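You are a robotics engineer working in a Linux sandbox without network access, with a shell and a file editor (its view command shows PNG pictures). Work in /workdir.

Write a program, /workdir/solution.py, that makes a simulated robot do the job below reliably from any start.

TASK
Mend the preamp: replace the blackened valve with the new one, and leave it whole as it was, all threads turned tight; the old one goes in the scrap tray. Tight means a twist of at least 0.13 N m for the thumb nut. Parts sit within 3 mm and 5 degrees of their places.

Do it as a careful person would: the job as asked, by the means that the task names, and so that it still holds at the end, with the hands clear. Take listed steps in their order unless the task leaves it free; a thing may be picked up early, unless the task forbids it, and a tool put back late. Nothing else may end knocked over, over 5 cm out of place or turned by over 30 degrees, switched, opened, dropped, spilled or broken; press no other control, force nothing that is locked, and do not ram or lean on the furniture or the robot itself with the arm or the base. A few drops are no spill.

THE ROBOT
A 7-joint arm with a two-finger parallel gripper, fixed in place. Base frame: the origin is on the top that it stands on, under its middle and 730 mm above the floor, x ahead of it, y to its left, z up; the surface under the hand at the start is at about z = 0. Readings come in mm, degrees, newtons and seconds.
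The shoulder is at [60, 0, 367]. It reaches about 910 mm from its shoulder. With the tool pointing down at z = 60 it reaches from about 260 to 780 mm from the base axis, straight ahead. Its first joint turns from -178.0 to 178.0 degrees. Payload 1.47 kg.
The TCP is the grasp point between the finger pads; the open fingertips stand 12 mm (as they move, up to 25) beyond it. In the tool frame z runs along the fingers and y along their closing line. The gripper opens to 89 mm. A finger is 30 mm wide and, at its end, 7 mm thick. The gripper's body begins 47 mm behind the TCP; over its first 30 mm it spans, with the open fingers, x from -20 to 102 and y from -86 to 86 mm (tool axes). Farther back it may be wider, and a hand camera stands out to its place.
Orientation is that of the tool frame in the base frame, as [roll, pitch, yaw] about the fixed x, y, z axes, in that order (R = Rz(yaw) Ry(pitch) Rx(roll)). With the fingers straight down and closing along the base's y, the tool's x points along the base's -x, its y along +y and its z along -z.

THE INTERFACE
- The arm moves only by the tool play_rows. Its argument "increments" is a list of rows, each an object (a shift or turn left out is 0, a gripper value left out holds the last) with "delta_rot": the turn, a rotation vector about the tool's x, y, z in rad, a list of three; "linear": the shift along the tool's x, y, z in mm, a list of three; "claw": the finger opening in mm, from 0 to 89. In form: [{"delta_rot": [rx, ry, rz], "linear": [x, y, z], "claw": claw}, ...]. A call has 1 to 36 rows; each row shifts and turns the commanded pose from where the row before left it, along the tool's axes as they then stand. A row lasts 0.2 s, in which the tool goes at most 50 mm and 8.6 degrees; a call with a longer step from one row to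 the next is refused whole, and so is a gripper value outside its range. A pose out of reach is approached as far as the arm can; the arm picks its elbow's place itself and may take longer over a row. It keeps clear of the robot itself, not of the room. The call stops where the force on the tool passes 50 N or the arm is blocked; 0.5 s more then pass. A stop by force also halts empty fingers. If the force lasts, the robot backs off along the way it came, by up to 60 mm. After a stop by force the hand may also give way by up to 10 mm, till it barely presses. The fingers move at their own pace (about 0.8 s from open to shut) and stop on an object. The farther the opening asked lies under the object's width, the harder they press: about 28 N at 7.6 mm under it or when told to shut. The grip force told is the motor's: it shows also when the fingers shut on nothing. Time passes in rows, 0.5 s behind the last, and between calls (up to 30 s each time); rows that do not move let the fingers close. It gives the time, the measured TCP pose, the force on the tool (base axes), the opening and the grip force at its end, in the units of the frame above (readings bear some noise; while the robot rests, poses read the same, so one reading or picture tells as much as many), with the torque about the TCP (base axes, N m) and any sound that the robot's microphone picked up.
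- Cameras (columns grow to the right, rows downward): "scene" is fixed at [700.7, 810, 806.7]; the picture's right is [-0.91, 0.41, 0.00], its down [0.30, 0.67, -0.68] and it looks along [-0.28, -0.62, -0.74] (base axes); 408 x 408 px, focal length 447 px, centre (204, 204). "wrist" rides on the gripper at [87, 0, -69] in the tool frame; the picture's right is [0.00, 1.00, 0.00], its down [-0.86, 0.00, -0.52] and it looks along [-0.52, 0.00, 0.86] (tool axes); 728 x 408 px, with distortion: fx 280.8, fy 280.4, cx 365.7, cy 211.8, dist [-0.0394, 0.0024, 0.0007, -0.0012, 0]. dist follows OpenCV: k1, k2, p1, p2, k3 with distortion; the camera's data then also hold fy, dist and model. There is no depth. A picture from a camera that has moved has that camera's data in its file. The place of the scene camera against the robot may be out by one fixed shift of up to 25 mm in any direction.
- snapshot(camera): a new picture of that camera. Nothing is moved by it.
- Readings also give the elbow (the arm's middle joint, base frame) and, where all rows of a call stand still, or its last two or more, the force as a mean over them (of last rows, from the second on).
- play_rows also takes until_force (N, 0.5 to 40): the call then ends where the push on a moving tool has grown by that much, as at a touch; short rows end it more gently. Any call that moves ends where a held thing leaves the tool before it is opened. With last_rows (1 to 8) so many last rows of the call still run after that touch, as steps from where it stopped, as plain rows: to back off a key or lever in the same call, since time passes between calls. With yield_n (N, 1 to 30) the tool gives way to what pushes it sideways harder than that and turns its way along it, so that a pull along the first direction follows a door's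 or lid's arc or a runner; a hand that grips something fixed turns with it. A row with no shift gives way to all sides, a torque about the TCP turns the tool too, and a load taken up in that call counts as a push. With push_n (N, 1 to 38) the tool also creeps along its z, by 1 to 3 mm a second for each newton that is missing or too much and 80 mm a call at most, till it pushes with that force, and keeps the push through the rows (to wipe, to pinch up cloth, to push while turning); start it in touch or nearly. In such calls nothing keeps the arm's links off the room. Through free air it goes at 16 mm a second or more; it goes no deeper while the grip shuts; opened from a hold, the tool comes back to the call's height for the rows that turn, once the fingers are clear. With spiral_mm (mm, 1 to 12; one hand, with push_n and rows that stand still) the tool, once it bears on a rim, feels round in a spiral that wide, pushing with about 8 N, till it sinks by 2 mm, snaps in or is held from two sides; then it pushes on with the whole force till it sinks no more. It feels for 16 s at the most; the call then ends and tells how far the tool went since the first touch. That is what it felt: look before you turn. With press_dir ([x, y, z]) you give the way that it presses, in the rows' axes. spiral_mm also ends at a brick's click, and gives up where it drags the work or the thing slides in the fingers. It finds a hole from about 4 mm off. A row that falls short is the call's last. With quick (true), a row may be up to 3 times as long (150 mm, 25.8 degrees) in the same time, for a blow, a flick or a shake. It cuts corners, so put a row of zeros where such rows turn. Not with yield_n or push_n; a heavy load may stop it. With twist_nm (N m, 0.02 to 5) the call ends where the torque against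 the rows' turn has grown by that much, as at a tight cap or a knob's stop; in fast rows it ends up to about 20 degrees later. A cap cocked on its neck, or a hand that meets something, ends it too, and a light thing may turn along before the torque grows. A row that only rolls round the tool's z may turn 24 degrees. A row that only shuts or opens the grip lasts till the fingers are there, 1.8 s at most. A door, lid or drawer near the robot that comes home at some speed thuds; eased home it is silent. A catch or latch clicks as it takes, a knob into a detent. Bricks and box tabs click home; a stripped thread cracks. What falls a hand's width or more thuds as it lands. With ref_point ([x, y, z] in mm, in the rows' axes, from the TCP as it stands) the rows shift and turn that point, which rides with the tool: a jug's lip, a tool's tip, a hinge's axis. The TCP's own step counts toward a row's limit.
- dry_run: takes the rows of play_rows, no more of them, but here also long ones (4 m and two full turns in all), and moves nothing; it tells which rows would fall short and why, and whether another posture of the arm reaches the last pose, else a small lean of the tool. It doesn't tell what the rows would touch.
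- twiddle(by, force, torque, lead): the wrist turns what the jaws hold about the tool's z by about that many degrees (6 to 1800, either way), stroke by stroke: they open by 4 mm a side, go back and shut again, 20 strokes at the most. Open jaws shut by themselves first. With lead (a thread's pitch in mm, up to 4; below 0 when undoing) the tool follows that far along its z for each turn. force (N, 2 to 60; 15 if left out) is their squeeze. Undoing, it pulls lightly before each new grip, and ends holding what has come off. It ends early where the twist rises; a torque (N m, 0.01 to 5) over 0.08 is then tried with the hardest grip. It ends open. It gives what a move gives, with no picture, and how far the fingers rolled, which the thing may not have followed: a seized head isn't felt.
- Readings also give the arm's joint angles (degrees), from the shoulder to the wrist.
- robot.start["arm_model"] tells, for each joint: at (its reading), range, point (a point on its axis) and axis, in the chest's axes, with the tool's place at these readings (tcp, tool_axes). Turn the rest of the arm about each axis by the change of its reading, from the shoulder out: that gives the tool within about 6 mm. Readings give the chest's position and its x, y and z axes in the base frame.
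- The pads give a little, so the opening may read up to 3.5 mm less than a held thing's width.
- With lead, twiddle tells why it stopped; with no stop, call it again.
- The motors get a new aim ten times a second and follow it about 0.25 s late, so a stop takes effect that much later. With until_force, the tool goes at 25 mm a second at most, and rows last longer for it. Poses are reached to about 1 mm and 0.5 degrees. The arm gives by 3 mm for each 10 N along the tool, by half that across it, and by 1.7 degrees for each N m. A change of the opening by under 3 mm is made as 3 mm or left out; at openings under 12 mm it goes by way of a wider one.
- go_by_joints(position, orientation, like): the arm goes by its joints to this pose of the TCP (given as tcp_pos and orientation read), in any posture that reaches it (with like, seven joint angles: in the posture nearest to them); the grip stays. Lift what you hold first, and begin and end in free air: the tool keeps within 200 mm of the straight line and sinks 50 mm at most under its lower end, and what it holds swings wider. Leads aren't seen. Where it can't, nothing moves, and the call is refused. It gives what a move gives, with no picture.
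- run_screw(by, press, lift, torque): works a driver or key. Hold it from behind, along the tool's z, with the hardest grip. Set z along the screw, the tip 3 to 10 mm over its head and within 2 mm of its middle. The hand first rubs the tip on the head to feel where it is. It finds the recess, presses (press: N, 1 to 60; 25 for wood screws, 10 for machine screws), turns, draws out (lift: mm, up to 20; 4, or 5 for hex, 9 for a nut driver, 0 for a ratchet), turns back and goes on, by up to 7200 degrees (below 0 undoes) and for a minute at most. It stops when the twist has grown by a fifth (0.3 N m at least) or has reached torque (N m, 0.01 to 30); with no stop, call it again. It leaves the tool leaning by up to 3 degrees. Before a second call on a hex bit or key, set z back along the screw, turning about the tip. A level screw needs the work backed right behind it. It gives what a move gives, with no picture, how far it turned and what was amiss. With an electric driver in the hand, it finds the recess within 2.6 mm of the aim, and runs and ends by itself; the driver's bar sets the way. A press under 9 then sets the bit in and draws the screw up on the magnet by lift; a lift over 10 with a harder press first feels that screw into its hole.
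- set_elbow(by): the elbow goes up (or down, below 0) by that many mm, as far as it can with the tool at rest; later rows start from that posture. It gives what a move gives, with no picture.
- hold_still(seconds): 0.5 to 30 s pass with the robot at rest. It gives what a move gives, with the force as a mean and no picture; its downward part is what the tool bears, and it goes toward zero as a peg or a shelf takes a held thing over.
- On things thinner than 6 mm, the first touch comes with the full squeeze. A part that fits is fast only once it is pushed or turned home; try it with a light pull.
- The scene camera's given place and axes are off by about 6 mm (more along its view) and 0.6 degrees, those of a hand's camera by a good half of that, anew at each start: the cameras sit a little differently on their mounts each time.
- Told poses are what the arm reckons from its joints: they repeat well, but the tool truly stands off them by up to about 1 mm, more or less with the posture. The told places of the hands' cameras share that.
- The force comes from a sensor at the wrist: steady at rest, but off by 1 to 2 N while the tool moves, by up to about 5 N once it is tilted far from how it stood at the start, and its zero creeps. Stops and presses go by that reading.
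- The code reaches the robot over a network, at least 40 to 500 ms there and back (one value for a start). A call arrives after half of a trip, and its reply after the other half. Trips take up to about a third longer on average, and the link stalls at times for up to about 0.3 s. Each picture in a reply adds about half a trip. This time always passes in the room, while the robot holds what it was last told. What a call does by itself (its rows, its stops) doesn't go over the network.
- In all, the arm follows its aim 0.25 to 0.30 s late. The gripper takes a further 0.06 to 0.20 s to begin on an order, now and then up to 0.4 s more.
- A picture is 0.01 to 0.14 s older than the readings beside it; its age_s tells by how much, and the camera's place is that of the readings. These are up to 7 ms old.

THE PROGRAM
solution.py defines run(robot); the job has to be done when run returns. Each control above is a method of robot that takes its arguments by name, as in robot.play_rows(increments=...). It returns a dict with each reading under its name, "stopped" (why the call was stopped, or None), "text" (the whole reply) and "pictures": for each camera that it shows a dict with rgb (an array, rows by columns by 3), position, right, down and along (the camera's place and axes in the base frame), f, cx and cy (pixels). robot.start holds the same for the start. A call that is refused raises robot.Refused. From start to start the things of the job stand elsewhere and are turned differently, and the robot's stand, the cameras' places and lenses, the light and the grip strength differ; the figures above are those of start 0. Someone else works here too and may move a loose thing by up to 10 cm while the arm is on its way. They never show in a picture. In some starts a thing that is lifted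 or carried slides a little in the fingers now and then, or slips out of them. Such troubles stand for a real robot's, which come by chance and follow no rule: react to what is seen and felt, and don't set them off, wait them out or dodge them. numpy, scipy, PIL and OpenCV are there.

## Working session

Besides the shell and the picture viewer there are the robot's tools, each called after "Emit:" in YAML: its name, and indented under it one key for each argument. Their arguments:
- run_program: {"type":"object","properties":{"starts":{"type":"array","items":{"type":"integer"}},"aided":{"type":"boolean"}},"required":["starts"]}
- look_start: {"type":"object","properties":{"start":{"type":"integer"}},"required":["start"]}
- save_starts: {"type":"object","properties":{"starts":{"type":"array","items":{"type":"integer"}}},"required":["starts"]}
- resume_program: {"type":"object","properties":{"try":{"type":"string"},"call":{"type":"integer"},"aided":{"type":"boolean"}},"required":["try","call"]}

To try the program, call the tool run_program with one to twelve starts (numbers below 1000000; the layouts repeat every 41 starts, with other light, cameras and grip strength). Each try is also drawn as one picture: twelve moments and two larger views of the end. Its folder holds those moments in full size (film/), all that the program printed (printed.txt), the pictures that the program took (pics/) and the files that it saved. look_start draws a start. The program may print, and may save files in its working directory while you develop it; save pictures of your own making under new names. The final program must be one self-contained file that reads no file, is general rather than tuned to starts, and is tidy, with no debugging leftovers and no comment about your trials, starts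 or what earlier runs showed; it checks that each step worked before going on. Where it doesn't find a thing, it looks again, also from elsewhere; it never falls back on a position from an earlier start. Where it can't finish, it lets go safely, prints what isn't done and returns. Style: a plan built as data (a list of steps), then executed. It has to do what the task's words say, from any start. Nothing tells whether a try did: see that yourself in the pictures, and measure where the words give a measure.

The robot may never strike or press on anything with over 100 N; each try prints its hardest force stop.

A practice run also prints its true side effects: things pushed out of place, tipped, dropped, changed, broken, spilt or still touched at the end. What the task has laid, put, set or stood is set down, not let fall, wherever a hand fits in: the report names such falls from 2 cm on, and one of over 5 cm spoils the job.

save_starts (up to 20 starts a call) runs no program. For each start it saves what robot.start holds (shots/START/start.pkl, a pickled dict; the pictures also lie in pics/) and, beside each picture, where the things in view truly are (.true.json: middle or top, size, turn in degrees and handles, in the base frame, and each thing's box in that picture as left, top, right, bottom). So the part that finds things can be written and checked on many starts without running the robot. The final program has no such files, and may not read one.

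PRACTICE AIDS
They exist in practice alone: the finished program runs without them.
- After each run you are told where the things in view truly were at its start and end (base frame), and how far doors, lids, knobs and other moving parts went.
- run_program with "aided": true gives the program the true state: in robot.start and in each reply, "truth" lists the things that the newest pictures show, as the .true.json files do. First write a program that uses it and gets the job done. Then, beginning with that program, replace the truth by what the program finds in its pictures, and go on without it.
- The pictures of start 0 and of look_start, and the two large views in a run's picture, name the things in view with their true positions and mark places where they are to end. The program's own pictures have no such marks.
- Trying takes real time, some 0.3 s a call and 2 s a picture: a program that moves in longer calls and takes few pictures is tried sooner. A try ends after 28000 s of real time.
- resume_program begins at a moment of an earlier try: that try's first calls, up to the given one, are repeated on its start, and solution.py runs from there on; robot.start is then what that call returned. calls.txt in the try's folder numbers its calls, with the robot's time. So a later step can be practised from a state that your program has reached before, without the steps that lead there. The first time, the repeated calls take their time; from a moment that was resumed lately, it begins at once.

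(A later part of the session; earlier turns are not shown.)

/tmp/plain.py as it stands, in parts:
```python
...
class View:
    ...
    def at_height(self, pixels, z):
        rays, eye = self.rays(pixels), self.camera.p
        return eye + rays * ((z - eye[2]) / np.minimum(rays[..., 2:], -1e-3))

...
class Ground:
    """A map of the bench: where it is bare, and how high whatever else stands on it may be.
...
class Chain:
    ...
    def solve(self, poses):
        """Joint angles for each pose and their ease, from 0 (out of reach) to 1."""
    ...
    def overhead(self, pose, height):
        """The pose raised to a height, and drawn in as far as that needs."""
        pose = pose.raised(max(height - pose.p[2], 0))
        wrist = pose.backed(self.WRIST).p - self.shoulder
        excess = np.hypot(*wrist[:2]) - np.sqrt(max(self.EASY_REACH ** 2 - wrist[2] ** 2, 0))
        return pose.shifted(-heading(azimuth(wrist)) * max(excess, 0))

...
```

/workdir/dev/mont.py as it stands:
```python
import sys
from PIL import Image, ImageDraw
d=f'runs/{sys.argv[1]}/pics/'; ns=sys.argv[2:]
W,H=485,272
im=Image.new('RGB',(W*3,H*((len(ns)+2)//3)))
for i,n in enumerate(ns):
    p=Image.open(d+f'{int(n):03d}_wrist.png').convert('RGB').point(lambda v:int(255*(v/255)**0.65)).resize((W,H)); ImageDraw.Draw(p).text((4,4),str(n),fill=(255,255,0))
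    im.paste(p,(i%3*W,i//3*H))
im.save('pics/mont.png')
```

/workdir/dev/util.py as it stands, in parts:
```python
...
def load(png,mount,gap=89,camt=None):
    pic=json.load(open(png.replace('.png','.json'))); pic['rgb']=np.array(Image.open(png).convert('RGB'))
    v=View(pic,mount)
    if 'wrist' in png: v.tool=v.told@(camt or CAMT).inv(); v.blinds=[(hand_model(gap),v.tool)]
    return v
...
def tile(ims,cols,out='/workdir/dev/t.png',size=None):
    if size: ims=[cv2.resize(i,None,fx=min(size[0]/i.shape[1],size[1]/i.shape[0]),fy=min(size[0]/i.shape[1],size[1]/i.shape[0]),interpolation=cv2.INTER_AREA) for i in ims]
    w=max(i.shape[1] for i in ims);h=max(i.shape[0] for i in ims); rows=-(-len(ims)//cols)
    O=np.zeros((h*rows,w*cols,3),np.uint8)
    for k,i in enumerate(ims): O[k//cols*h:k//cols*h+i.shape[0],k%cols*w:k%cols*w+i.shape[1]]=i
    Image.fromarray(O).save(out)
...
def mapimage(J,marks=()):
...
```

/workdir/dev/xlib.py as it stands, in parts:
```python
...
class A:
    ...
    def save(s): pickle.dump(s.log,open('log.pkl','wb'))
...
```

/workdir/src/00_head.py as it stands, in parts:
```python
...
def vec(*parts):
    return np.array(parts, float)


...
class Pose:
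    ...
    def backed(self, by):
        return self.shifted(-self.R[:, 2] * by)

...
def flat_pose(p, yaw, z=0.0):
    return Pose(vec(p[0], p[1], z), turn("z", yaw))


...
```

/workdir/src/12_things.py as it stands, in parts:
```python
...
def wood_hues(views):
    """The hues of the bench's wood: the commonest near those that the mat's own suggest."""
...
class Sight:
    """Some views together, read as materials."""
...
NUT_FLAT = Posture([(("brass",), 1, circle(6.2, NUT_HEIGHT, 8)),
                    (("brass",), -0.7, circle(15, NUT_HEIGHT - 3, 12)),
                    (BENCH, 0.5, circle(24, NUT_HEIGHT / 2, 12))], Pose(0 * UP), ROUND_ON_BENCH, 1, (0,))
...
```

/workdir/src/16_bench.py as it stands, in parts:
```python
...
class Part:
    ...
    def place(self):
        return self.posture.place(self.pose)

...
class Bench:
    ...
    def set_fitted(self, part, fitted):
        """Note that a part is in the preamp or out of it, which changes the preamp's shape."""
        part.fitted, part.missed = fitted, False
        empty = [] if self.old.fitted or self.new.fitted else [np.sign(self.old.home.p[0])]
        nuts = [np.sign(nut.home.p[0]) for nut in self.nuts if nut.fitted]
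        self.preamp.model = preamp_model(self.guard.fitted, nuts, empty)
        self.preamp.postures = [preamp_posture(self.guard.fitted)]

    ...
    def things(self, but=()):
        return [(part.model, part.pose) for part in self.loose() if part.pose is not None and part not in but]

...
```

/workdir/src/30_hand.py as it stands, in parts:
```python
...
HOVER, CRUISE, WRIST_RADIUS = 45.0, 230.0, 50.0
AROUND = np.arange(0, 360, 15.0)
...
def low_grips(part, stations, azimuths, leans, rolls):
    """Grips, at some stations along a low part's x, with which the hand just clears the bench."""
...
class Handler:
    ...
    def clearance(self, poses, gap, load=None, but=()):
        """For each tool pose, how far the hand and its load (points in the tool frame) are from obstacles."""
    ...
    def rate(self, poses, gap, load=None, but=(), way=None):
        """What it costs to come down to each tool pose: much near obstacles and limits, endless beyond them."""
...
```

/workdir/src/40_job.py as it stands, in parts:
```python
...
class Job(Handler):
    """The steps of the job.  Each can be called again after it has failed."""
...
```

Emit:
run_program:
  starts: [524,525,526,527,528,529,530,531,532,533,534,535]

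```text
start 524: the program ran to its end; ended at 919 s after 511 calls; force stops 0; side effects: none; picture: runs/071_start524/film.png
truly, at the start (base frame, mm): valve preamp middle [580.0, 415.0, 58.0], turned -98.0 degrees; valve guard middle [562.0, 417.0, 100.0], turned -98.0 degrees; valve middle [566.0, 447.0, 61.0], turned -98.0 degrees; valve middle [680.0, 229.0, 15.0], turned -74.0 degrees; thumb nut middle [573.0, 499.0, 112.0], turned -98.0 degrees; thumb nut middle [551.0, 336.0, 112.0], turned -98.0 degrees; blackened valve middle [558.0, 388.0, 61.0], turned -98.0 degrees; scrap tray top [543.0, 163.0, 4.0], turned -2.0 degrees; scrap tray middle [543.0, 163.0, 13.0], turned -2.0 degrees; noise module middle [495.0, 33.0, 26.0], turned -138.0 degrees; modular synth case middle [316.0, -33.0, 22.0], turned -135.0 degrees
truly, at the end (base frame, mm): valve preamp middle [571.0, 414.0, 58.0], turned -98.0 degrees; valve guard middle [553.0, 416.0, 100.0], turned -98.0 degrees; valve middle [557.0, 446.0, 61.0], turned -98.0 degrees; valve middle [549.0, 386.0, 61.0], turned -98.0 degrees; thumb nut middle [564.0, 497.0, 112.0], turned -90.0 degrees; thumb nut middle [542.0, 335.0, 112.0], turned 74.0 degrees; valve block middle [786.0, 367.0, 10.0], turned -135.0 degrees
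The preamp is mended.

start 525: the program ran to its end; ended at 956 s after 532 calls; force stops 0; side effects: none; picture: runs/071_start525/film.png
truly, at the start (base frame, mm): valve preamp middle [652.0, 194.0, 58.0], turned 176.0 degrees; valve guard middle [653.0, 212.0, 100.0], turned 176.0 degrees; valve middle [683.0, 210.0, 61.0], turned 176.0 degrees; valve middle [688.0, 384.0, 15.0], turned 26.0 degrees; thumb nut middle [735.0, 207.0, 112.0], turned 176.0 degrees; thumb nut middle [572.0, 218.0, 112.0], turned 176.0 degrees; blackened valve middle [623.0, 214.0, 61.0], turned 176.0 degrees; scrap tray top [566.0, 36.0, 4.0], turned -135.0 degrees
truly, at the end (base frame, mm): valve preamp middle [652.0, 194.0, 58.0], turned 176.0 degrees; valve guard middle [653.0, 213.0, 100.0], turned 176.0 degrees; valve middle [683.0, 210.0, 61.0], turned 176.0 degrees; valve middle [624.0, 214.0, 62.0], turned 176.0 degrees; thumb nut middle [735.0, 207.0, 112.0], turned 94.0 degrees; thumb nut middle [571.0, 218.0, 112.0], turned -7.0 degrees; blackened valve middle [569.0, 47.0, 18.0], turned 46.0 degrees; scrap tray top [566.0, 36.0, 4.0], turned -135.0 degrees; preamp leaflet middle [794.0, -18.0, 133.0], turned -133.0 degrees; valve block middle [786.0, 296.0, 10.0], turned -135.0 degrees; scrap tray middle [566.0, 36.0, 13.0], turned -135.0 degrees; noise module middle [495.0, -38.0, 26.0], turned -138.0 degrees
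Trying to screw on the right thumb nut: the jaws missed the right thumb nut.
The preamp is mended.

start 526: the program ran to its end; ended at 1142 s after 545 calls; force stops 0; side effects: none; picture: runs/071_start526/film.png
truly, at the start (base frame, mm): valve preamp middle [421.0, 409.0, 58.0], turned -128.0 degrees; valve guard middle [407.0, 420.0, 100.0], turned -128.0 degrees; valve middle [425.0, 443.0, 61.0], turned -128.0 degrees; valve middle [806.0, 288.0, 15.0], turned 59.0 degrees; thumb nut middle [457.0, 484.0, 112.0], turned -128.0 degrees; thumb nut middle [357.0, 355.0, 112.0], turned -128.0 degrees; blackened valve middle [389.0, 396.0, 61.0], turned -128.0 degrees; scrap tray top [412.0, 91.0, 4.0], turned 149.0 degrees
truly, at the end (base frame, mm): valve preamp middle [420.0, 409.0, 58.0], turned -127.0 degrees; valve guard middle [405.0, 421.0, 100.0], turned -127.0 degrees; valve middle [424.0, 444.0, 61.0], turned -127.0 degrees; valve middle [388.0, 396.0, 61.0], turned -127.0 degrees; thumb nut middle [455.0, 485.0, 112.0], turned -53.0 degrees; thumb nut middle [356.0, 354.0, 112.0], turned -154.0 degrees; blackened valve middle [410.0, 96.0, 19.0], turned 38.0 degrees; scrap tray top [412.0, 91.0, 4.0], turned 149.0 degrees; valve block middle [645.0, 296.0, 10.0], turned -135.0 degrees
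The preamp is mended.

start 527: the program ran to its end; ended at 943 s after 505 calls; force stops 0; side effects: none; picture: runs/071_start527/film.png
truly, at the start (base frame, mm): valve preamp middle [49.0, 596.0, 58.0], turned -98.0 degrees; valve guard middle [31.0, 599.0, 100.0], turned -98.0 degrees; valve middle [35.0, 628.0, 61.0], turned -98.0 degrees; valve middle [212.0, 618.0, 15.0], turned 99.0 degrees; thumb nut middle [43.0, 680.0, 112.0], turned -98.0 degrees; thumb nut middle [19.0, 518.0, 112.0], turned -98.0 degrees; blackened valve middle [26.0, 569.0, 61.0], turned -98.0 degrees; scrap tray top [239.0, 379.0, 4.0], turned 179.0 degrees; scrap tray middle [239.0, 379.0, 13.0], turned 179.0 degrees; noise module middle [327.0, 273.0, 26.0], turned -93.0 degrees; preamp leaflet middle [483.0, 545.0, 133.0], turned -93.0 degrees; modular synth case middle [247.0, 100.0, 22.0], turned -90.0 degrees; valve block middle [297.0, 715.0, 10.0], turned -90.0 degrees
truly, at the end (base frame, mm): valve preamp middle [49.0, 596.0, 58.0], turned -99.0 degrees; valve guard middle [31.0, 600.0, 100.0], turned -99.0 degrees; valve middle [36.0, 629.0, 61.0], turned -99.0 degrees; valve middle [27.0, 570.0, 62.0], turned -99.0 degrees; thumb nut middle [43.0, 680.0, 112.0], turned 65.0 degrees; thumb nut middle [19.0, 518.0, 112.0], turned 41.0 degrees; blackened valve middle [240.0, 374.0, 19.0], turned -167.0 degrees; scrap tray top [239.0, 379.0, 4.0], turned 179.0 degrees; valve block middle [297.0, 715.0, 10.0], turned -90.0 degrees; scrap tray middle [239.0, 379.0, 13.0], turned 179.0 degrees
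The preamp is mended.

start 528: the program ran to its end; ended at 996 s after 636 calls; force stops 0; side effects: none; picture: runs/071_start528/film.png
truly, at the start (base frame, mm): valve preamp middle [586.0, 369.0, 58.0], turned 149.0 degrees; valve guard middle [595.0, 385.0, 100.0], turned 149.0 degrees; valve middle [621.0, 370.0, 61.0], turned 149.0 degrees; valve middle [784.0, 297.0, 14.0], turned -141.0 degrees; thumb nut middle [666.0, 343.0, 112.0], turned 149.0 degrees; thumb nut middle [525.0, 427.0, 112.0], turned 149.0 degrees; blackened valve middle [569.0, 400.0, 61.0], turned 149.0 degrees; scrap tray top [566.0, 106.0, 4.0], turned -135.0 degrees
truly, at the end (base frame, mm): valve preamp middle [586.0, 369.0, 58.0], turned 150.0 degrees; valve guard middle [596.0, 385.0, 100.0], turned 150.0 degrees; valve middle [621.0, 370.0, 61.0], turned 150.0 degrees; valve middle [569.0, 400.0, 61.0], turned 149.0 degrees; thumb nut middle [666.0, 343.0, 112.0], turned -101.0 degrees; thumb nut middle [525.0, 426.0, 112.0], turned -113.0 degrees; blackened valve middle [564.0, 113.0, 19.0], turned 48.0 degrees; scrap tray top [566.0, 106.0, 4.0], turned -135.0 degrees; valve block middle [806.0, 354.0, 10.0], turned -130.0 degrees; scrap tray middle [566.0, 106.0, 13.0], turned -135.0 degrees; preamp leaflet middle [791.0, 55.0, 133.0], turned -138.0 degrees
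The preamp is mended.

start 529: the program ran to its end; ended at 826 s after 505 calls; force stops 0; side effects: none; picture: runs/071_start529/film.png
truly, at the start (base frame, mm): valve preamp middle [496.0, 287.0, 58.0], turned -161.0 degrees; valve guard middle [490.0, 304.0, 100.0], turned -161.0 degrees; valve middle [518.0, 314.0, 61.0], turned -161.0 degrees; valve middle [686.0, 218.0, 15.0], turned 108.0 degrees; thumb nut middle [568.0, 331.0, 112.0], turned -161.0 degrees; thumb nut middle [413.0, 277.0, 112.0], turned -161.0 degrees; blackened valve middle [462.0, 294.0, 61.0], turned -161.0 degrees; scrap tray top [601.0, 71.0, 4.0], turned -135.0 degrees; scrap tray middle [601.0, 71.0, 13.0], turned -135.0 degrees; noise module middle [530.0, -3.0, 26.0], turned -138.0 degrees
truly, at the end (base frame, mm): valve preamp middle [496.0, 287.0, 58.0], turned -161.0 degrees; valve guard middle [491.0, 304.0, 100.0], turned -161.0 degrees; valve middle [519.0, 314.0, 61.0], turned -161.0 degrees; valve middle [462.0, 294.0, 61.0], turned -161.0 degrees; thumb nut middle [568.0, 331.0, 112.0], turned -21.0 degrees; thumb nut middle [413.0, 277.0, 112.0], turned 22.0 degrees; blackened valve middle [598.0, 78.0, 19.0], turned 55.0 degrees; scrap tray top [601.0, 71.0, 4.0], turned -135.0 degrees; scrap tray middle [601.0, 71.0, 13.0], turned -135.0 degrees; noise module middle [530.0, -3.0, 26.0], turned -138.0 degrees
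The preamp is mended.

start 530: the program ran to its end; ended at 828 s after 515 calls; force stops 0; side effects: none; picture: runs/071_start530/film.png
truly, at the start (base frame, mm): valve preamp middle [542.0, 338.0, 58.0], turned 158.0 degrees; valve guard middle [549.0, 355.0, 100.0], turned 158.0 degrees; valve middle [577.0, 344.0, 61.0], turned 158.0 degrees; valve middle [490.0, 72.0, 15.0], turned -179.0 degrees; thumb nut middle [625.0, 324.0, 112.0], turned 158.0 degrees; thumb nut middle [473.0, 386.0, 112.0], turned 158.0 degrees; blackened valve middle [521.0, 366.0, 61.0], turned 158.0 degrees; scrap tray top [675.0, 124.0, 4.0], turned -105.0 degrees
truly, at the end (base frame, mm): valve preamp middle [542.0, 338.0, 58.0], turned 158.0 degrees; valve guard middle [549.0, 355.0, 100.0], turned 158.0 degrees; valve middle [577.0, 343.0, 61.0], turned 158.0 degrees; valve middle [521.0, 367.0, 61.0], turned 158.0 degrees; thumb nut middle [625.0, 324.0, 112.0], turned -166.0 degrees; thumb nut middle [473.0, 386.0, 112.0], turned 31.0 degrees; blackened valve middle [680.0, 124.0, 19.0], turned 83.0 degrees; scrap tray top [675.0, 124.0, 4.0], turned -105.0 degrees; valve block middle [751.0, 261.0, 10.0], turned -135.0 degrees; scrap tray middle [675.0, 124.0, 13.0], turned -105.0 degrees
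Trying to screw on the right thumb nut: the jaws missed the right thumb nut.
The preamp is mended.

start 531: the program ran to its end; ended at 1064 s after 537 calls; force stops 0; side effects: none; picture: runs/071_start531/film.png
truly, at the start (base frame, mm): valve preamp middle [638.0, 357.0, 58.0], turned -91.0 degrees; valve guard middle [620.0, 358.0, 100.0], turned -91.0 degrees; valve middle [620.0, 388.0, 61.0], turned -91.0 degrees; valve middle [793.0, 279.0, 15.0], turned -100.0 degrees; thumb nut middle [622.0, 440.0, 112.0], turned -91.0 degrees; thumb nut middle [618.0, 276.0, 112.0], turned -91.0 degrees; blackened valve middle [619.0, 328.0, 61.0], turned -91.0 degrees; scrap tray top [636.0, 106.0, 4.0], turned -135.0 degrees; modular synth case middle [387.0, -33.0, 22.0], turned -135.0 degrees; noise module middle [566.0, 33.0, 26.0], turned -138.0 degrees; modular synth leaflet middle [547.0, -278.0, 133.0], turned -135.0 degrees; scrap tray middle [636.0, 106.0, 13.0], turned -135.0 degrees; screw block middle [281.0, -245.0, 8.0], turned -135.0 degrees
truly, at the end (base frame, mm): valve preamp middle [637.0, 357.0, 58.0], turned -91.0 degrees; valve guard middle [620.0, 357.0, 100.0], turned -91.0 degrees; valve middle [619.0, 388.0, 61.0], turned -91.0 degrees; valve middle [618.0, 328.0, 61.0], turned -91.0 degrees; thumb nut middle [620.0, 440.0, 112.0], turned -43.0 degrees; thumb nut middle [617.0, 276.0, 112.0], turned -118.0 degrees; blackened valve middle [632.0, 109.0, 19.0], turned 35.0 degrees; scrap tray top [636.0, 106.0, 4.0], turned -135.0 degrees; valve block middle [857.0, 367.0, 10.0], turned -135.0 degrees; scrap tray middle [636.0, 106.0, 13.0], turned -135.0 degrees; preamp leaflet middle [880.0, 77.0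, 133.0], turned -132.0 degrees
Trying to take off the right thumb nut: the right thumb nut slipped out of the jaws.
The preamp is mended.

start 532: the program ran to its end; ended at 961 s after 546 calls; force stops 0; side effects: none; picture: runs/071_start532/film.png
truly, at the start (base frame, mm): valve preamp middle [636.0, 150.0, 58.0], turned -138.0 degrees; valve guard middle [624.0, 164.0, 100.0], turned -138.0 degrees; valve middle [647.0, 184.0, 61.0], turned -138.0 degrees; valve middle [431.0, 109.0, 15.0], turned -53.0 degrees; thumb nut middle [685.0, 218.0, 112.0], turned -138.0 degrees; thumb nut middle [563.0, 109.0, 112.0], turned -138.0 degrees; blackened valve middle [602.0, 143.0, 61.0], turned -138.0 degrees; scrap tray top [495.0, 36.0, 4.0], turned -135.0 degrees
truly, at the end (base frame, mm): valve preamp middle [636.0, 150.0, 58.0], turned -138.0 degrees; valve guard middle [625.0, 164.0, 100.0], turned -138.0 degrees; valve middle [647.0, 184.0, 61.0], turned -138.0 degrees; valve middle [602.0, 144.0, 62.0], turned -138.0 degrees; thumb nut middle [685.0, 218.0, 112.0], turned -67.0 degrees; thumb nut middle [563.0, 109.0, 112.0], turned 34.0 degrees; blackened valve middle [498.0, 35.0, 19.0], turned -84.0 degrees; scrap tray top [496.0, 36.0, 4.0], turned -135.0 degrees; preamp leaflet middle [739.0, -11.0, 133.0], turned -134.0 degrees; valve block middle [715.0, 296.0, 10.0], turned -135.0 degrees; scrap tray middle [496.0, 36.0, 13.0], turned -135.0 degrees; noise module middle [424.0, -38.0, 26.0], turned -138.0 degrees
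Trying to fit the new valve: the fingers met something at the new valve.
The preamp is mended.

start 533: the program ran to its end; ended at 1023 s after 590 calls; force stops 0; side effects: none; picture: runs/071_start533/film.png
truly, at the start (base frame, mm): valve preamp middle [554.0, 371.0, 58.0], turned -114.0 degrees; valve guard middle [538.0, 379.0, 100.0], turned -114.0 degrees; valve middle [550.0, 406.0, 61.0], turned -114.0 degrees; valve middle [405.0, 238.0, 15.0], turned 122.0 degrees; thumb nut middle [570.0, 454.0, 112.0], turned -114.0 degrees; thumb nut middle [505.0, 304.0, 112.0], turned -114.0 degrees; blackened valve middle [526.0, 351.0, 61.0], turned -114.0 degrees; scrap tray top [498.0, 67.0, 4.0], turned 67.0 degrees; scrap tray middle [498.0, 67.0, 13.0], turned 67.0 degrees
truly, at the end (base frame, mm): valve preamp middle [554.0, 372.0, 58.0], turned -114.0 degrees; valve guard middle [537.0, 379.0, 100.0], turned -114.0 degrees; valve middle [549.0, 406.0, 61.0], turned -114.0 degrees; valve middle [526.0, 352.0, 61.0], turned -114.0 degrees; thumb nut middle [570.0, 454.0, 112.0], turned -103.0 degrees; thumb nut middle [505.0, 304.0, 112.0], turned 123.0 degrees; blackened valve middle [500.0, 64.0, 19.0], turned 43.0 degrees; scrap tray top [499.0, 67.0, 4.0], turned 67.0 degrees; valve block middle [716.0, 225.0, 10.0], turned -135.0 degrees; scrap tray middle [499.0, 67.0, 13.0], turned 67.0 degrees
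Trying to screw on the right thumb nut: the right thumb nut slipped out of the jaws.
Trying to screw on the right thumb nut: the right thumb nut slipped out of the jaws.
The preamp is mended.

start 534: the program ran to its end; ended at 923 s after 475 calls; force stops 0; side effects: none; picture: runs/071_start534/film.png
truly, at the start (base frame, mm): valve preamp middle [451.0, 250.0, 58.0], turned -146.0 degrees; valve guard middle [441.0, 265.0, 100.0], turned -146.0 degrees; valve middle [466.0, 281.0, 61.0], turned -146.0 degrees; valve middle [572.0, 70.0, 15.0], turned -62.0 degrees; thumb nut middle [510.0, 310.0, 112.0], turned -146.0 degrees; thumb nut middle [373.0, 219.0, 112.0], turned -146.0 degrees; blackened valve middle [416.0, 248.0, 61.0], turned -146.0 degrees; scrap tray top [495.0, -35.0, 4.0], turned -135.0 degrees; scrap tray middle [495.0, -35.0, 13.0], turned -135.0 degrees; noise module middle [424.0, -109.0, 26.0], turned -138.0 degrees
truly, at the end (base frame, mm): valve preamp middle [451.0, 250.0, 58.0], turned -146.0 degrees; valve guard middle [442.0, 265.0, 100.0], turned -146.0 degrees; valve middle [466.0, 281.0, 61.0], turned -146.0 degrees; valve middle [417.0, 248.0, 62.0], turned -146.0 degrees; thumb nut middle [510.0, 310.0, 112.0], turned 100.0 degrees; thumb nut middle [373.0, 219.0, 112.0], turned 7.0 degrees; blackened valve middle [494.0, -39.0, 19.0], turned -123.0 degrees; scrap tray top [495.0, -35.0, 4.0], turned -135.0 degrees; valve block middle [716.0, 225.0, 10.0], turned -135.0 degrees; scrap tray middle [495.0, -35.0, 13.0], turned -135.0 degrees
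The preamp is mended.

start 535: the program ran to its end; ended at 680 s after 436 calls; force stops 0; side effects: none; picture: runs/071_start535/film.png
truly, at the start (base frame, mm): valve preamp middle [518.0, 317.0, 58.0], turned -142.0 degrees; valve guard middle [507.0, 332.0, 100.0], turned -142.0 degrees; valve middle [531.0, 350.0, 61.0], turned -142.0 degrees; valve middle [601.0, 225.0, 15.0], turned -133.0 degrees; thumb nut middle [572.0, 382.0, 112.0], turned -142.0 degrees; thumb nut middle [442.0, 281.0, 112.0], turned -142.0 degrees; blackened valve middle [483.0, 313.0, 61.0], turned -142.0 degrees; scrap tray top [530.0, 71.0, 4.0], turned -135.0 degrees; noise module middle [460.0, -3.0, 26.0], turned -138.0 degrees; scrap tray middle [530.0, 71.0, 13.0], turned -135.0 degrees; modular synth case middle [281.0, -68.0, 22.0], turned -135.0 degrees
truly, at the end (base frame, mm): valve preamp middle [518.0, 318.0, 58.0], turned -142.0 degrees; valve guard middle [508.0, 332.0, 100.0], turned -142.0 degrees; valve middle [531.0, 350.0, 61.0], turned -142.0 degrees; valve middle [484.0, 314.0, 61.0], turned -142.0 degrees; thumb nut middle [360.0, 252.0, 7.0], turned 100.0 degrees; blackened valve middle [535.0, 65.0, 19.0], turned 23.0 degrees; scrap tray top [530.0, 71.0, 4.0], turned -135.0 degrees; noise module middle [460.0, -3.0, 26.0], turned -138.0 degrees; scrap tray middle [530.0, 71.0, 13.0], turned -135.0 degrees
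Trying to screw on the left thumb nut: the left thumb nut slipped out of the jaws.
Trying to screw on the left thumb nut: the left thumb nut lay out of reach.
Trying to screw on the left thumb nut: the left thumb nut lay out of reach.
Trying to screw on the left thumb nut: the left thumb nut lay out of reach.
Trying to screw on the left thumb nut: the left thumb nut lay out of reach.
Trying to screw on the left thumb nut: the left thumb nut lay out of reach.
Trying to screw on the left thumb nut: the left thumb nut lay out of reach.
Trying to screw on the left thumb nut: the left thumb nut lay out of reach.
Not done: screw on the left thumb nut; screw on the right thumb nut; slide the preamp back; look the work over.
```

```bash
cd /workdir && ls runs/071_start535/pics | grep wrist.png | tail -32 | tr '\n' ' '; echo; ls runs/071_start524/pics | grep wrist.png | tail -5 | tr '\n' ' '; echo; tail -3 runs/071_start535/calls.txt; grep -l "jaws missed the .* nut" runs/*/printed.txt | tr '\n' ' '
```

```text
345_wrist.png 355_wrist.png 359_wrist.png 372_wrist.png 385_wrist.png 388_wrist.png 391_wrist.png 394_wrist.png 399_wrist.png 403_wrist.png 406_wrist.png 409_wrist.png 414_wrist.png 417_wrist.png 420_wrist.png 423_wrist.png 428_wrist.png 432_wrist.png 435_wrist.png 438_wrist.png 443_wrist.png 446_wrist.png 449_wrist.png 452_wrist.png 457_wrist.png 461_wrist.png 464_wrist.png 467_wrist.png 472_wrist.png 475_wrist.png 478_wrist.png 481_wrist.png 
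542_wrist.png 548_wrist.png 558_wrist.png 562_wrist.png 565_wrist.png 
433 677.0 s snapshot
434 679.4 s play_rows
435 680.2 s play_rows
runs/034_start0/printed.txt runs/034_start2/printed.txt runs/035_start3/printed.txt runs/040_start19/printed.txt runs/041_start35/printed.txt runs/044_start71/printed.txt runs/045_start105/printed.txt runs/045_start110/printed.txt runs/046_start112/printed.txt runs/052_start152/printed.txt runs/054_start162/printed.txt runs/054_start168/printed.txt runs/055_start209/printed.txt runs/069_start507/printed.txt runs/070_start519/printed.txt runs/071_start525/printed.txt runs/071_start530/printed.txt 
```

View /workdir/runs/071_start535/film.png

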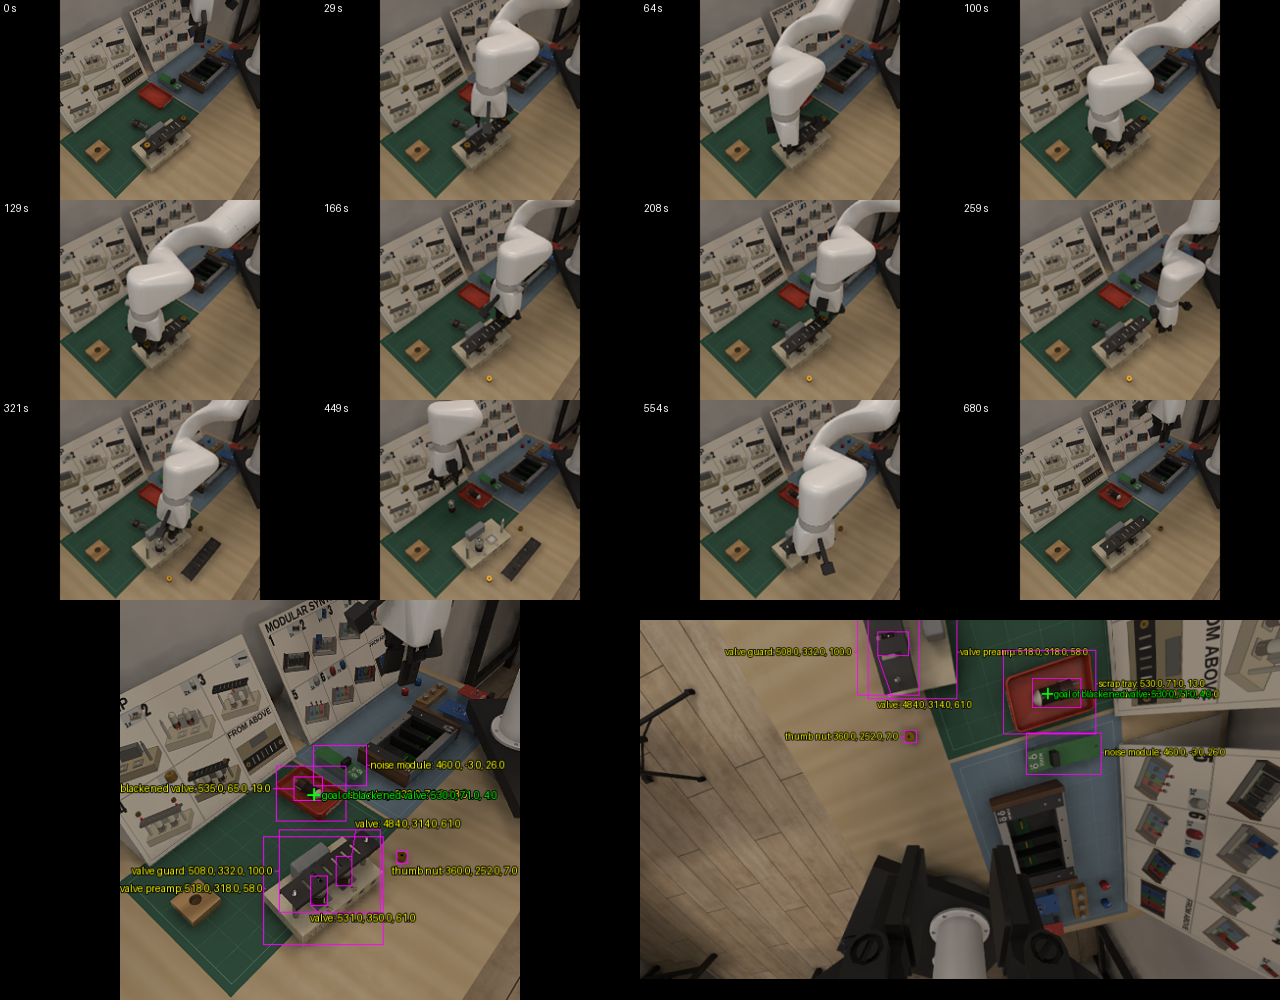

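```bash
cd /workdir && python3 dev/mont.py 071_start535 359 372 385 388 391 394 399 403 406 && cp pics/mont.png pics/mA.png; python3 dev/mont.py 071_start524 558 562 565;  python3 -c "
from PIL import Image
a=Image.open('pics/mA.png');b=Image.open('pics/mont.png');c=Image.new('RGB',(a.width,a.height+b.height));c.paste(a,(0,0));c.paste(b,(0,a.height));c.save('pics/mA.png')"; sed -n '325,352p' runs/071_start535/calls.txt | tr '\n' ';'
```

```text
325 537.1 s play_rows;326 542.2 s play_rows;327 543.3 s hold_still;328 543.5 s snapshot;329 545.0 s play_rows;330 547.5 s play_rows;331 548.7 s play_rows;332 550.0 s play_rows;333 551.6 s play_rows;334 553.1 s play_rows;335 554.3 s play_rows;336 556.9 s play_rows;337 558.3 s play_rows;338 561.4 s go_by_joints;339 562.5 s hold_still;340 562.7 s snapshot;341 565.1 s go_by_joints;342 566.2 s hold_still;343 566.3 s snapshot;344 568.7 s go_by_joints;345 569.9 s hold_still;346 570.0 s snapshot;347 572.3 s go_by_joints;348 573.4 s hold_still;349 573.5 s snapshot;350 579.3 s play_rows;351 580.8 s play_rows;352 582.2 s go_by_joints;
```

View /workdir/pics/mA.png

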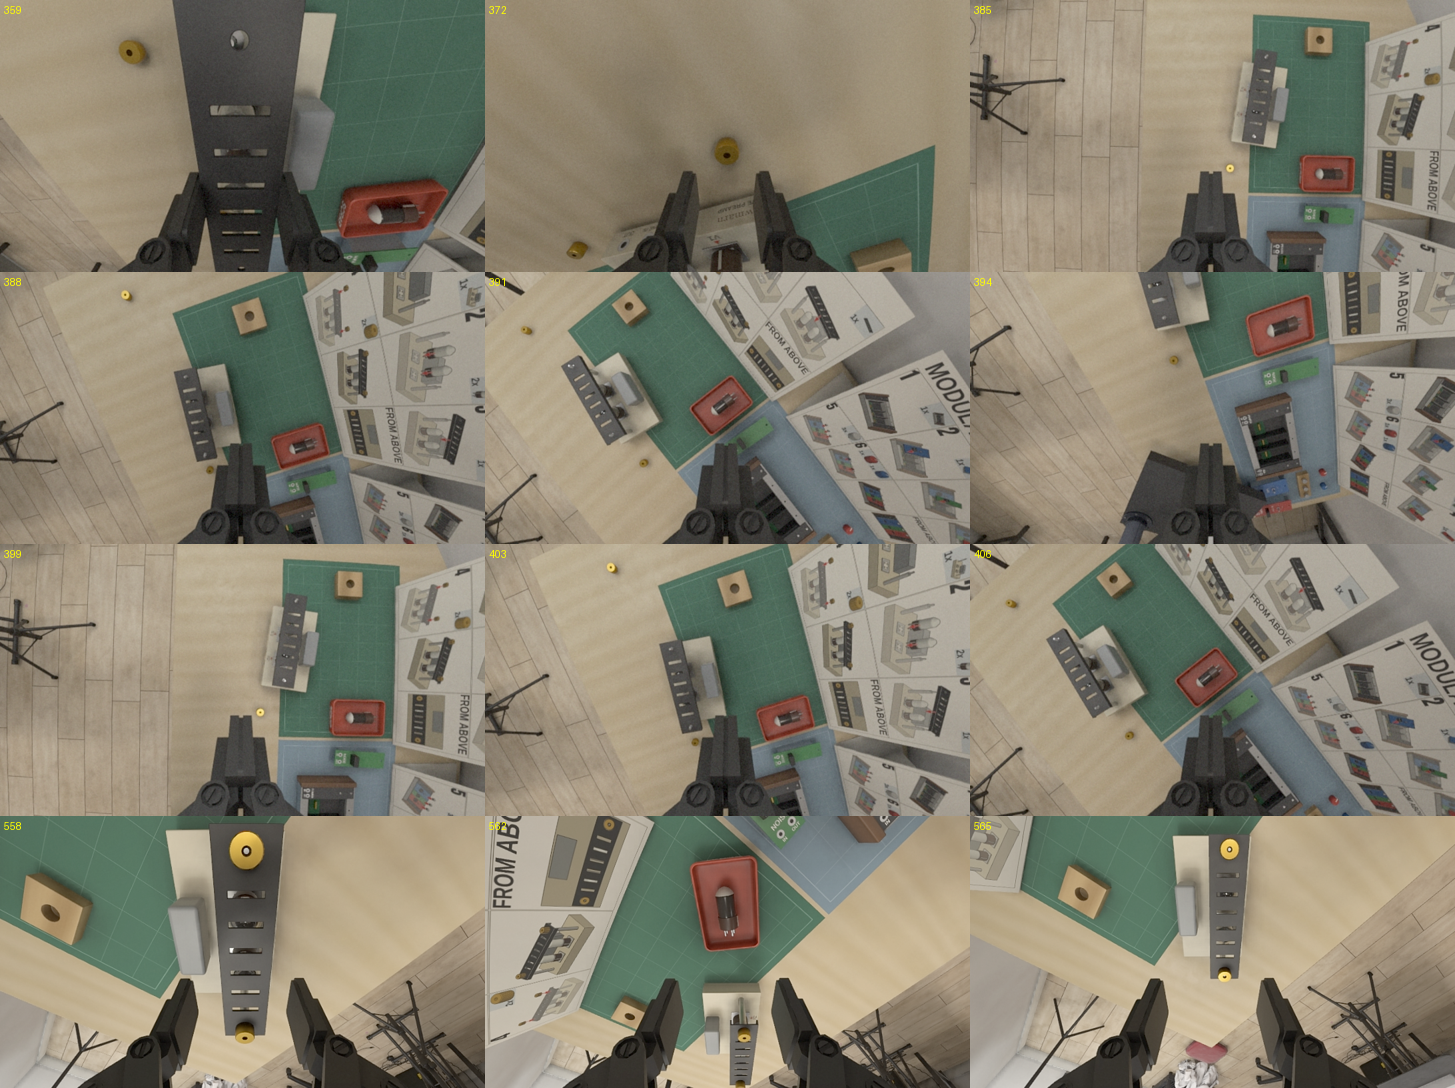

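```bash
cd /workdir && sed -n 1,59p src/20_arm.py; cat > dev/q44.py <<'E'
import sys; sys.path.insert(0,'dev')
from util import *
for n,uv in ((388,(125,295-272)),(403,(611-485,568-544)),(391,(526-485,330-272))):
    v=load(f'runs/071_start535/pics/{n}_wrist.png',np.zeros(6))
    p=v.at_height(np.array([uv])*728/485,10.0)[0]; print(n,p,np.hypot(p[0]-60,p[1]))
E
OMP_NUM_THREADS=1 python3 dev/q44.py
```

```text
# ----------------------------------------------------------------------- arm

class Chain:
    """The arm's kinematics, for many poses at once, with the elbow kept upright."""

    DRIVEN = [0, 1, 3, 4, 5, 6]
    LEVER, WRIST, EASY_REACH = 300.0, 240.0, 700.0

    def __init__(self, start):
        model = start["arm_model"]
        chest = Pose(vec(*start["chest position"]), np.array(start["chest axes"]).T)
        self.at = np.array(model["at"])
        self.low, self.high = np.array(model["range"]).T
        self.points, self.axes = chest(model["point"]), unit(np.array(model["axis"]) @ chest.R.T)
        self.tool = chest @ Pose(vec(*model["tcp"]), np.array(model["tool_axes"]).T)
        self.shoulder, self.foot = self.points[1], self.points[1] * (1, 1, 0)

    def forward(self, joints):
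        """The tool's places, its axes and the Jacobians at these joint angles."""
        R, shift = np.tile(np.eye(3), (len(joints), 1, 1)), np.zeros((len(joints), 3))
        axes, points = [], []
        for axis, point, angle in zip(self.axes, self.points, np.radians(joints - self.at).T):
            axes.append(R @ axis)
            points.append(R @ point + shift)
            swing = turn_by(axes[-1] * angle[:, None])
            R, shift = swing @ R, np.einsum("nij,nj->ni", swing, shift - points[-1]) + points[-1]
        p = R @ self.tool.p + shift
        columns = [np.hstack([np.cross(a, p - b), a * self.LEVER]) for a, b in zip(axes, points)]
        return p, R @ self.tool.R, np.stack(columns, -1)

    def descend(self, p, R, joints):
        """Damped Newton steps from these joint angles toward the poses."""
        joints = np.array(joints, float)
        for _ in range(30):
            at, axes, jacobian = self.forward(joints)
            twist = Rotation.from_matrix(R @ axes.transpose(0, 2, 1)).as_rotvec()
            miss = np.hstack([p - at, twist * self.LEVER])
            J = jacobian[:, :, self.DRIVEN]
            step = np.linalg.solve(J.transpose(0, 2, 1) @ J + 20 * np.eye(6),
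                                   np.einsum("nij,ni->nj", J, miss)[..., None])[..., 0]
            joints[:, self.DRIVEN] += np.degrees(step / np.maximum(np.abs(step).max(1, keepdims=True) / 0.4, 1))
        joints[:, [4, 6]] = wrap(joints[:, [4, 6]])
        room = np.minimum(joints - self.low, self.high - joints).min(1)
        agility = np.linalg.svd(J, compute_uv=False)[:, -1]
        ease = np.min([room / 25, agility / 60, (joints[:, 1] + 60) / 30], 0).clip(0, 1)
        return joints, np.where(np.linalg.norm(miss, axis=1) < 0.5, ease, 0)

    def solve(self, poses):
        """Joint angles for each pose and their ease, from 0 (out of reach) to 1."""
        p, R = np.array([pose.p for pose in poses]), np.array([pose.R for pose in poses])
        wrist = p - self.WRIST * R[:, :, 2] - self.shoulder
        seed = np.tile(vec(0, 10, 0, 100, 0, 60, 0), (len(poses), 1))
        seed[:, 0] = np.degrees(np.arctan2(wrist[:, 1], wrist[:, 0]))
        spare = self.forward(seed)[1].transpose(0, 2, 1) @ R
        seed[:, 6] = np.degrees(np.arctan2(spare[:, 1, 0] - spare[:, 0, 1], spare[:, 0, 0] + spare[:, 1, 1]))
        return self.descend(p, R, seed)

    def wrists(self, poses, joints):
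        """Where the wrist bends, beside the tool's axis, at some poses with their joint angles."""
388 [663.59 618.94  10.  ] 864.5301444514749
403 [663.11 617.9   10.  ] 863.4537500256456
391 [664.89 620.74  10.  ] 866.7224874575252
```

```bash
cd /workdir && cat > dev/q44.py <<'E'
import sys; sys.path.insert(0,'dev')
from util import *
V=[load(f'runs/071_start535/pics/{n}_wrist.png',np.zeros(6),gap=0) for n in (385,388,391,394)]
st=pickle.load(open('/workdir/shots/0/start.pkl','rb'))
class R: start=st
J=Job(R()); b=J.bench; J.views=V
b.old.home=b.new.home=Pose(vec(30,0,36)); b.parts.remove(b.old); b.new.fitted=True
b.preamp.pose=flat_pose((507,332),-142); b.tray.pose=flat_pose((530,71),-135)
nut=b.nuts[0]
for n,p in zip(b.nuts,((663.5,619),(360,252))):
    b.set_fitted(n,False); n.posture=NUT_FLAT; n.pose=flat_pose(p,0)@NUT_FLAT.offset
b.wood=wood_hues(V); b.ground=Ground(Sight(V,b.wood),b.things())
for lean in (35,50,56,62,68,74):
    G=low_grips(nut,(0,),AROUND,(lean,),(0,)); P=[nut.place@g for _,g in G]
    e=J.chain.solve(P)[1]; i=e.argmax(); p=P[i]
    print(lean,'ease',e.max().round(2),'z',p.p[2].round(1),'hover',J.chain.solve([p.backed(HOVER)])[1],'high',J.chain.solve([J.chain.overhead(p.backed(HOVER),CRUISE)])[1],'clear',J.clearance([p],nut.opening,but=[nut]),'rate',J.rate(P,nut.opening,but=[nut]).min())
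tile(mapimage(J),2)
E
OMP_NUM_THREADS=1 python3 dev/q44.py
```

```text
35 ease 0.0 z 31.6 hover [0.] high [0.91] clear [30.39] rate inf
50 ease 0.0 z 30.1 hover [0.] high [0.87] clear [29.23] rate inf
56 ease 0.0 z 28.9 hover [0.] high [0.86] clear [28.68] rate inf
62 ease 0.0 z 27.5 hover [0.] high [0.84] clear [28.09] rate inf
68 ease 0.0 z 25.8 hover [0.] high [0.84] clear [27.47] rate inf
74 ease 0.0 z 33.2 hover [0.] high [0.86] clear [25.] rate inf
```

View /workdir/dev/t.png

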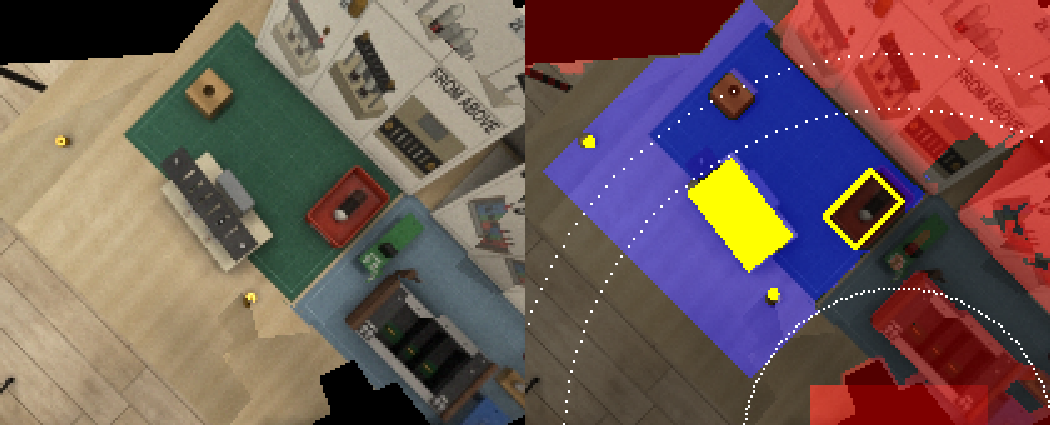

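```bash
cd /workdir && for r in "055 209" "054 168" "054 162" "052 152"; do echo "-- $r"; set -- $r; grep -v "fit \|best(\|^$\|search" runs/$1_start$2/trace.txt | grep -B5 -A12 -m1 "jaws missed the .* nut" | grep "seen .*nut\|shut_on\|FAILED" | cut -c1-130; done; for s in 069_start507 070_start519 071_start525 071_start530; do echo $s; ls runs/$s/pics | grep wrist.png | tail -22 | sed 's/_wrist.png//' | tr '\n' ' '; echo; done
```

```text
-- 055 209
-- 054 168
   seen left thumb nut True [593.99 287.65  -0.03] 150.00 
#327 580.50 grip<shut_on<close_on  [594.4, 287.6, 27.8] az 89.80 q7 -61 F [-0.1, -0.2, 0.6] Mz -0.01 gap 0.00  
   FAILED the jaws missed the left thumb nut
-- 054 162
   seen right thumb nut True [538.58 200.15  -0.03] 90.10 
#440 772.20 grip<shut_on<close_on  [538.6, 200.0, 27.5] az -89.90 q7 111 F [-0.2, 0.0, -0.1] Mz 0.01 gap 0.00  
   FAILED the jaws missed the right thumb nut
-- 052 152
   seen right thumb nut True [377.73 360.78  -0.17] -59.78 
#722 1196.60 grip<shut_on<close_on  [382.1, 353.9, 27.5] az -59.80 q7 107 F [-0.4, 0.3, -0.6] Mz 0.03 gap 0.00  
   FAILED the jaws missed the right thumb nut
069_start507
325 330 351 361 365 379 388 392 395 398 403 414 418 427 482 487 498 502 511 565 569 572 
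070_start519
308 312 337 348 352 365 374 377 380 383 389 399 404 413 468 473 484 488 497 552 556 559 
071_start525
322 326 360 370 374 387 398 402 412 470 476 485 488 491 494 500 510 514 523 580 584 587 
071_start530
311 315 344 355 359 371 382 386 395 451 456 465 468 472 475 480 490 494 504 560 564 567 grep: runs/055_start209/trace.txt: No such file or directory
```

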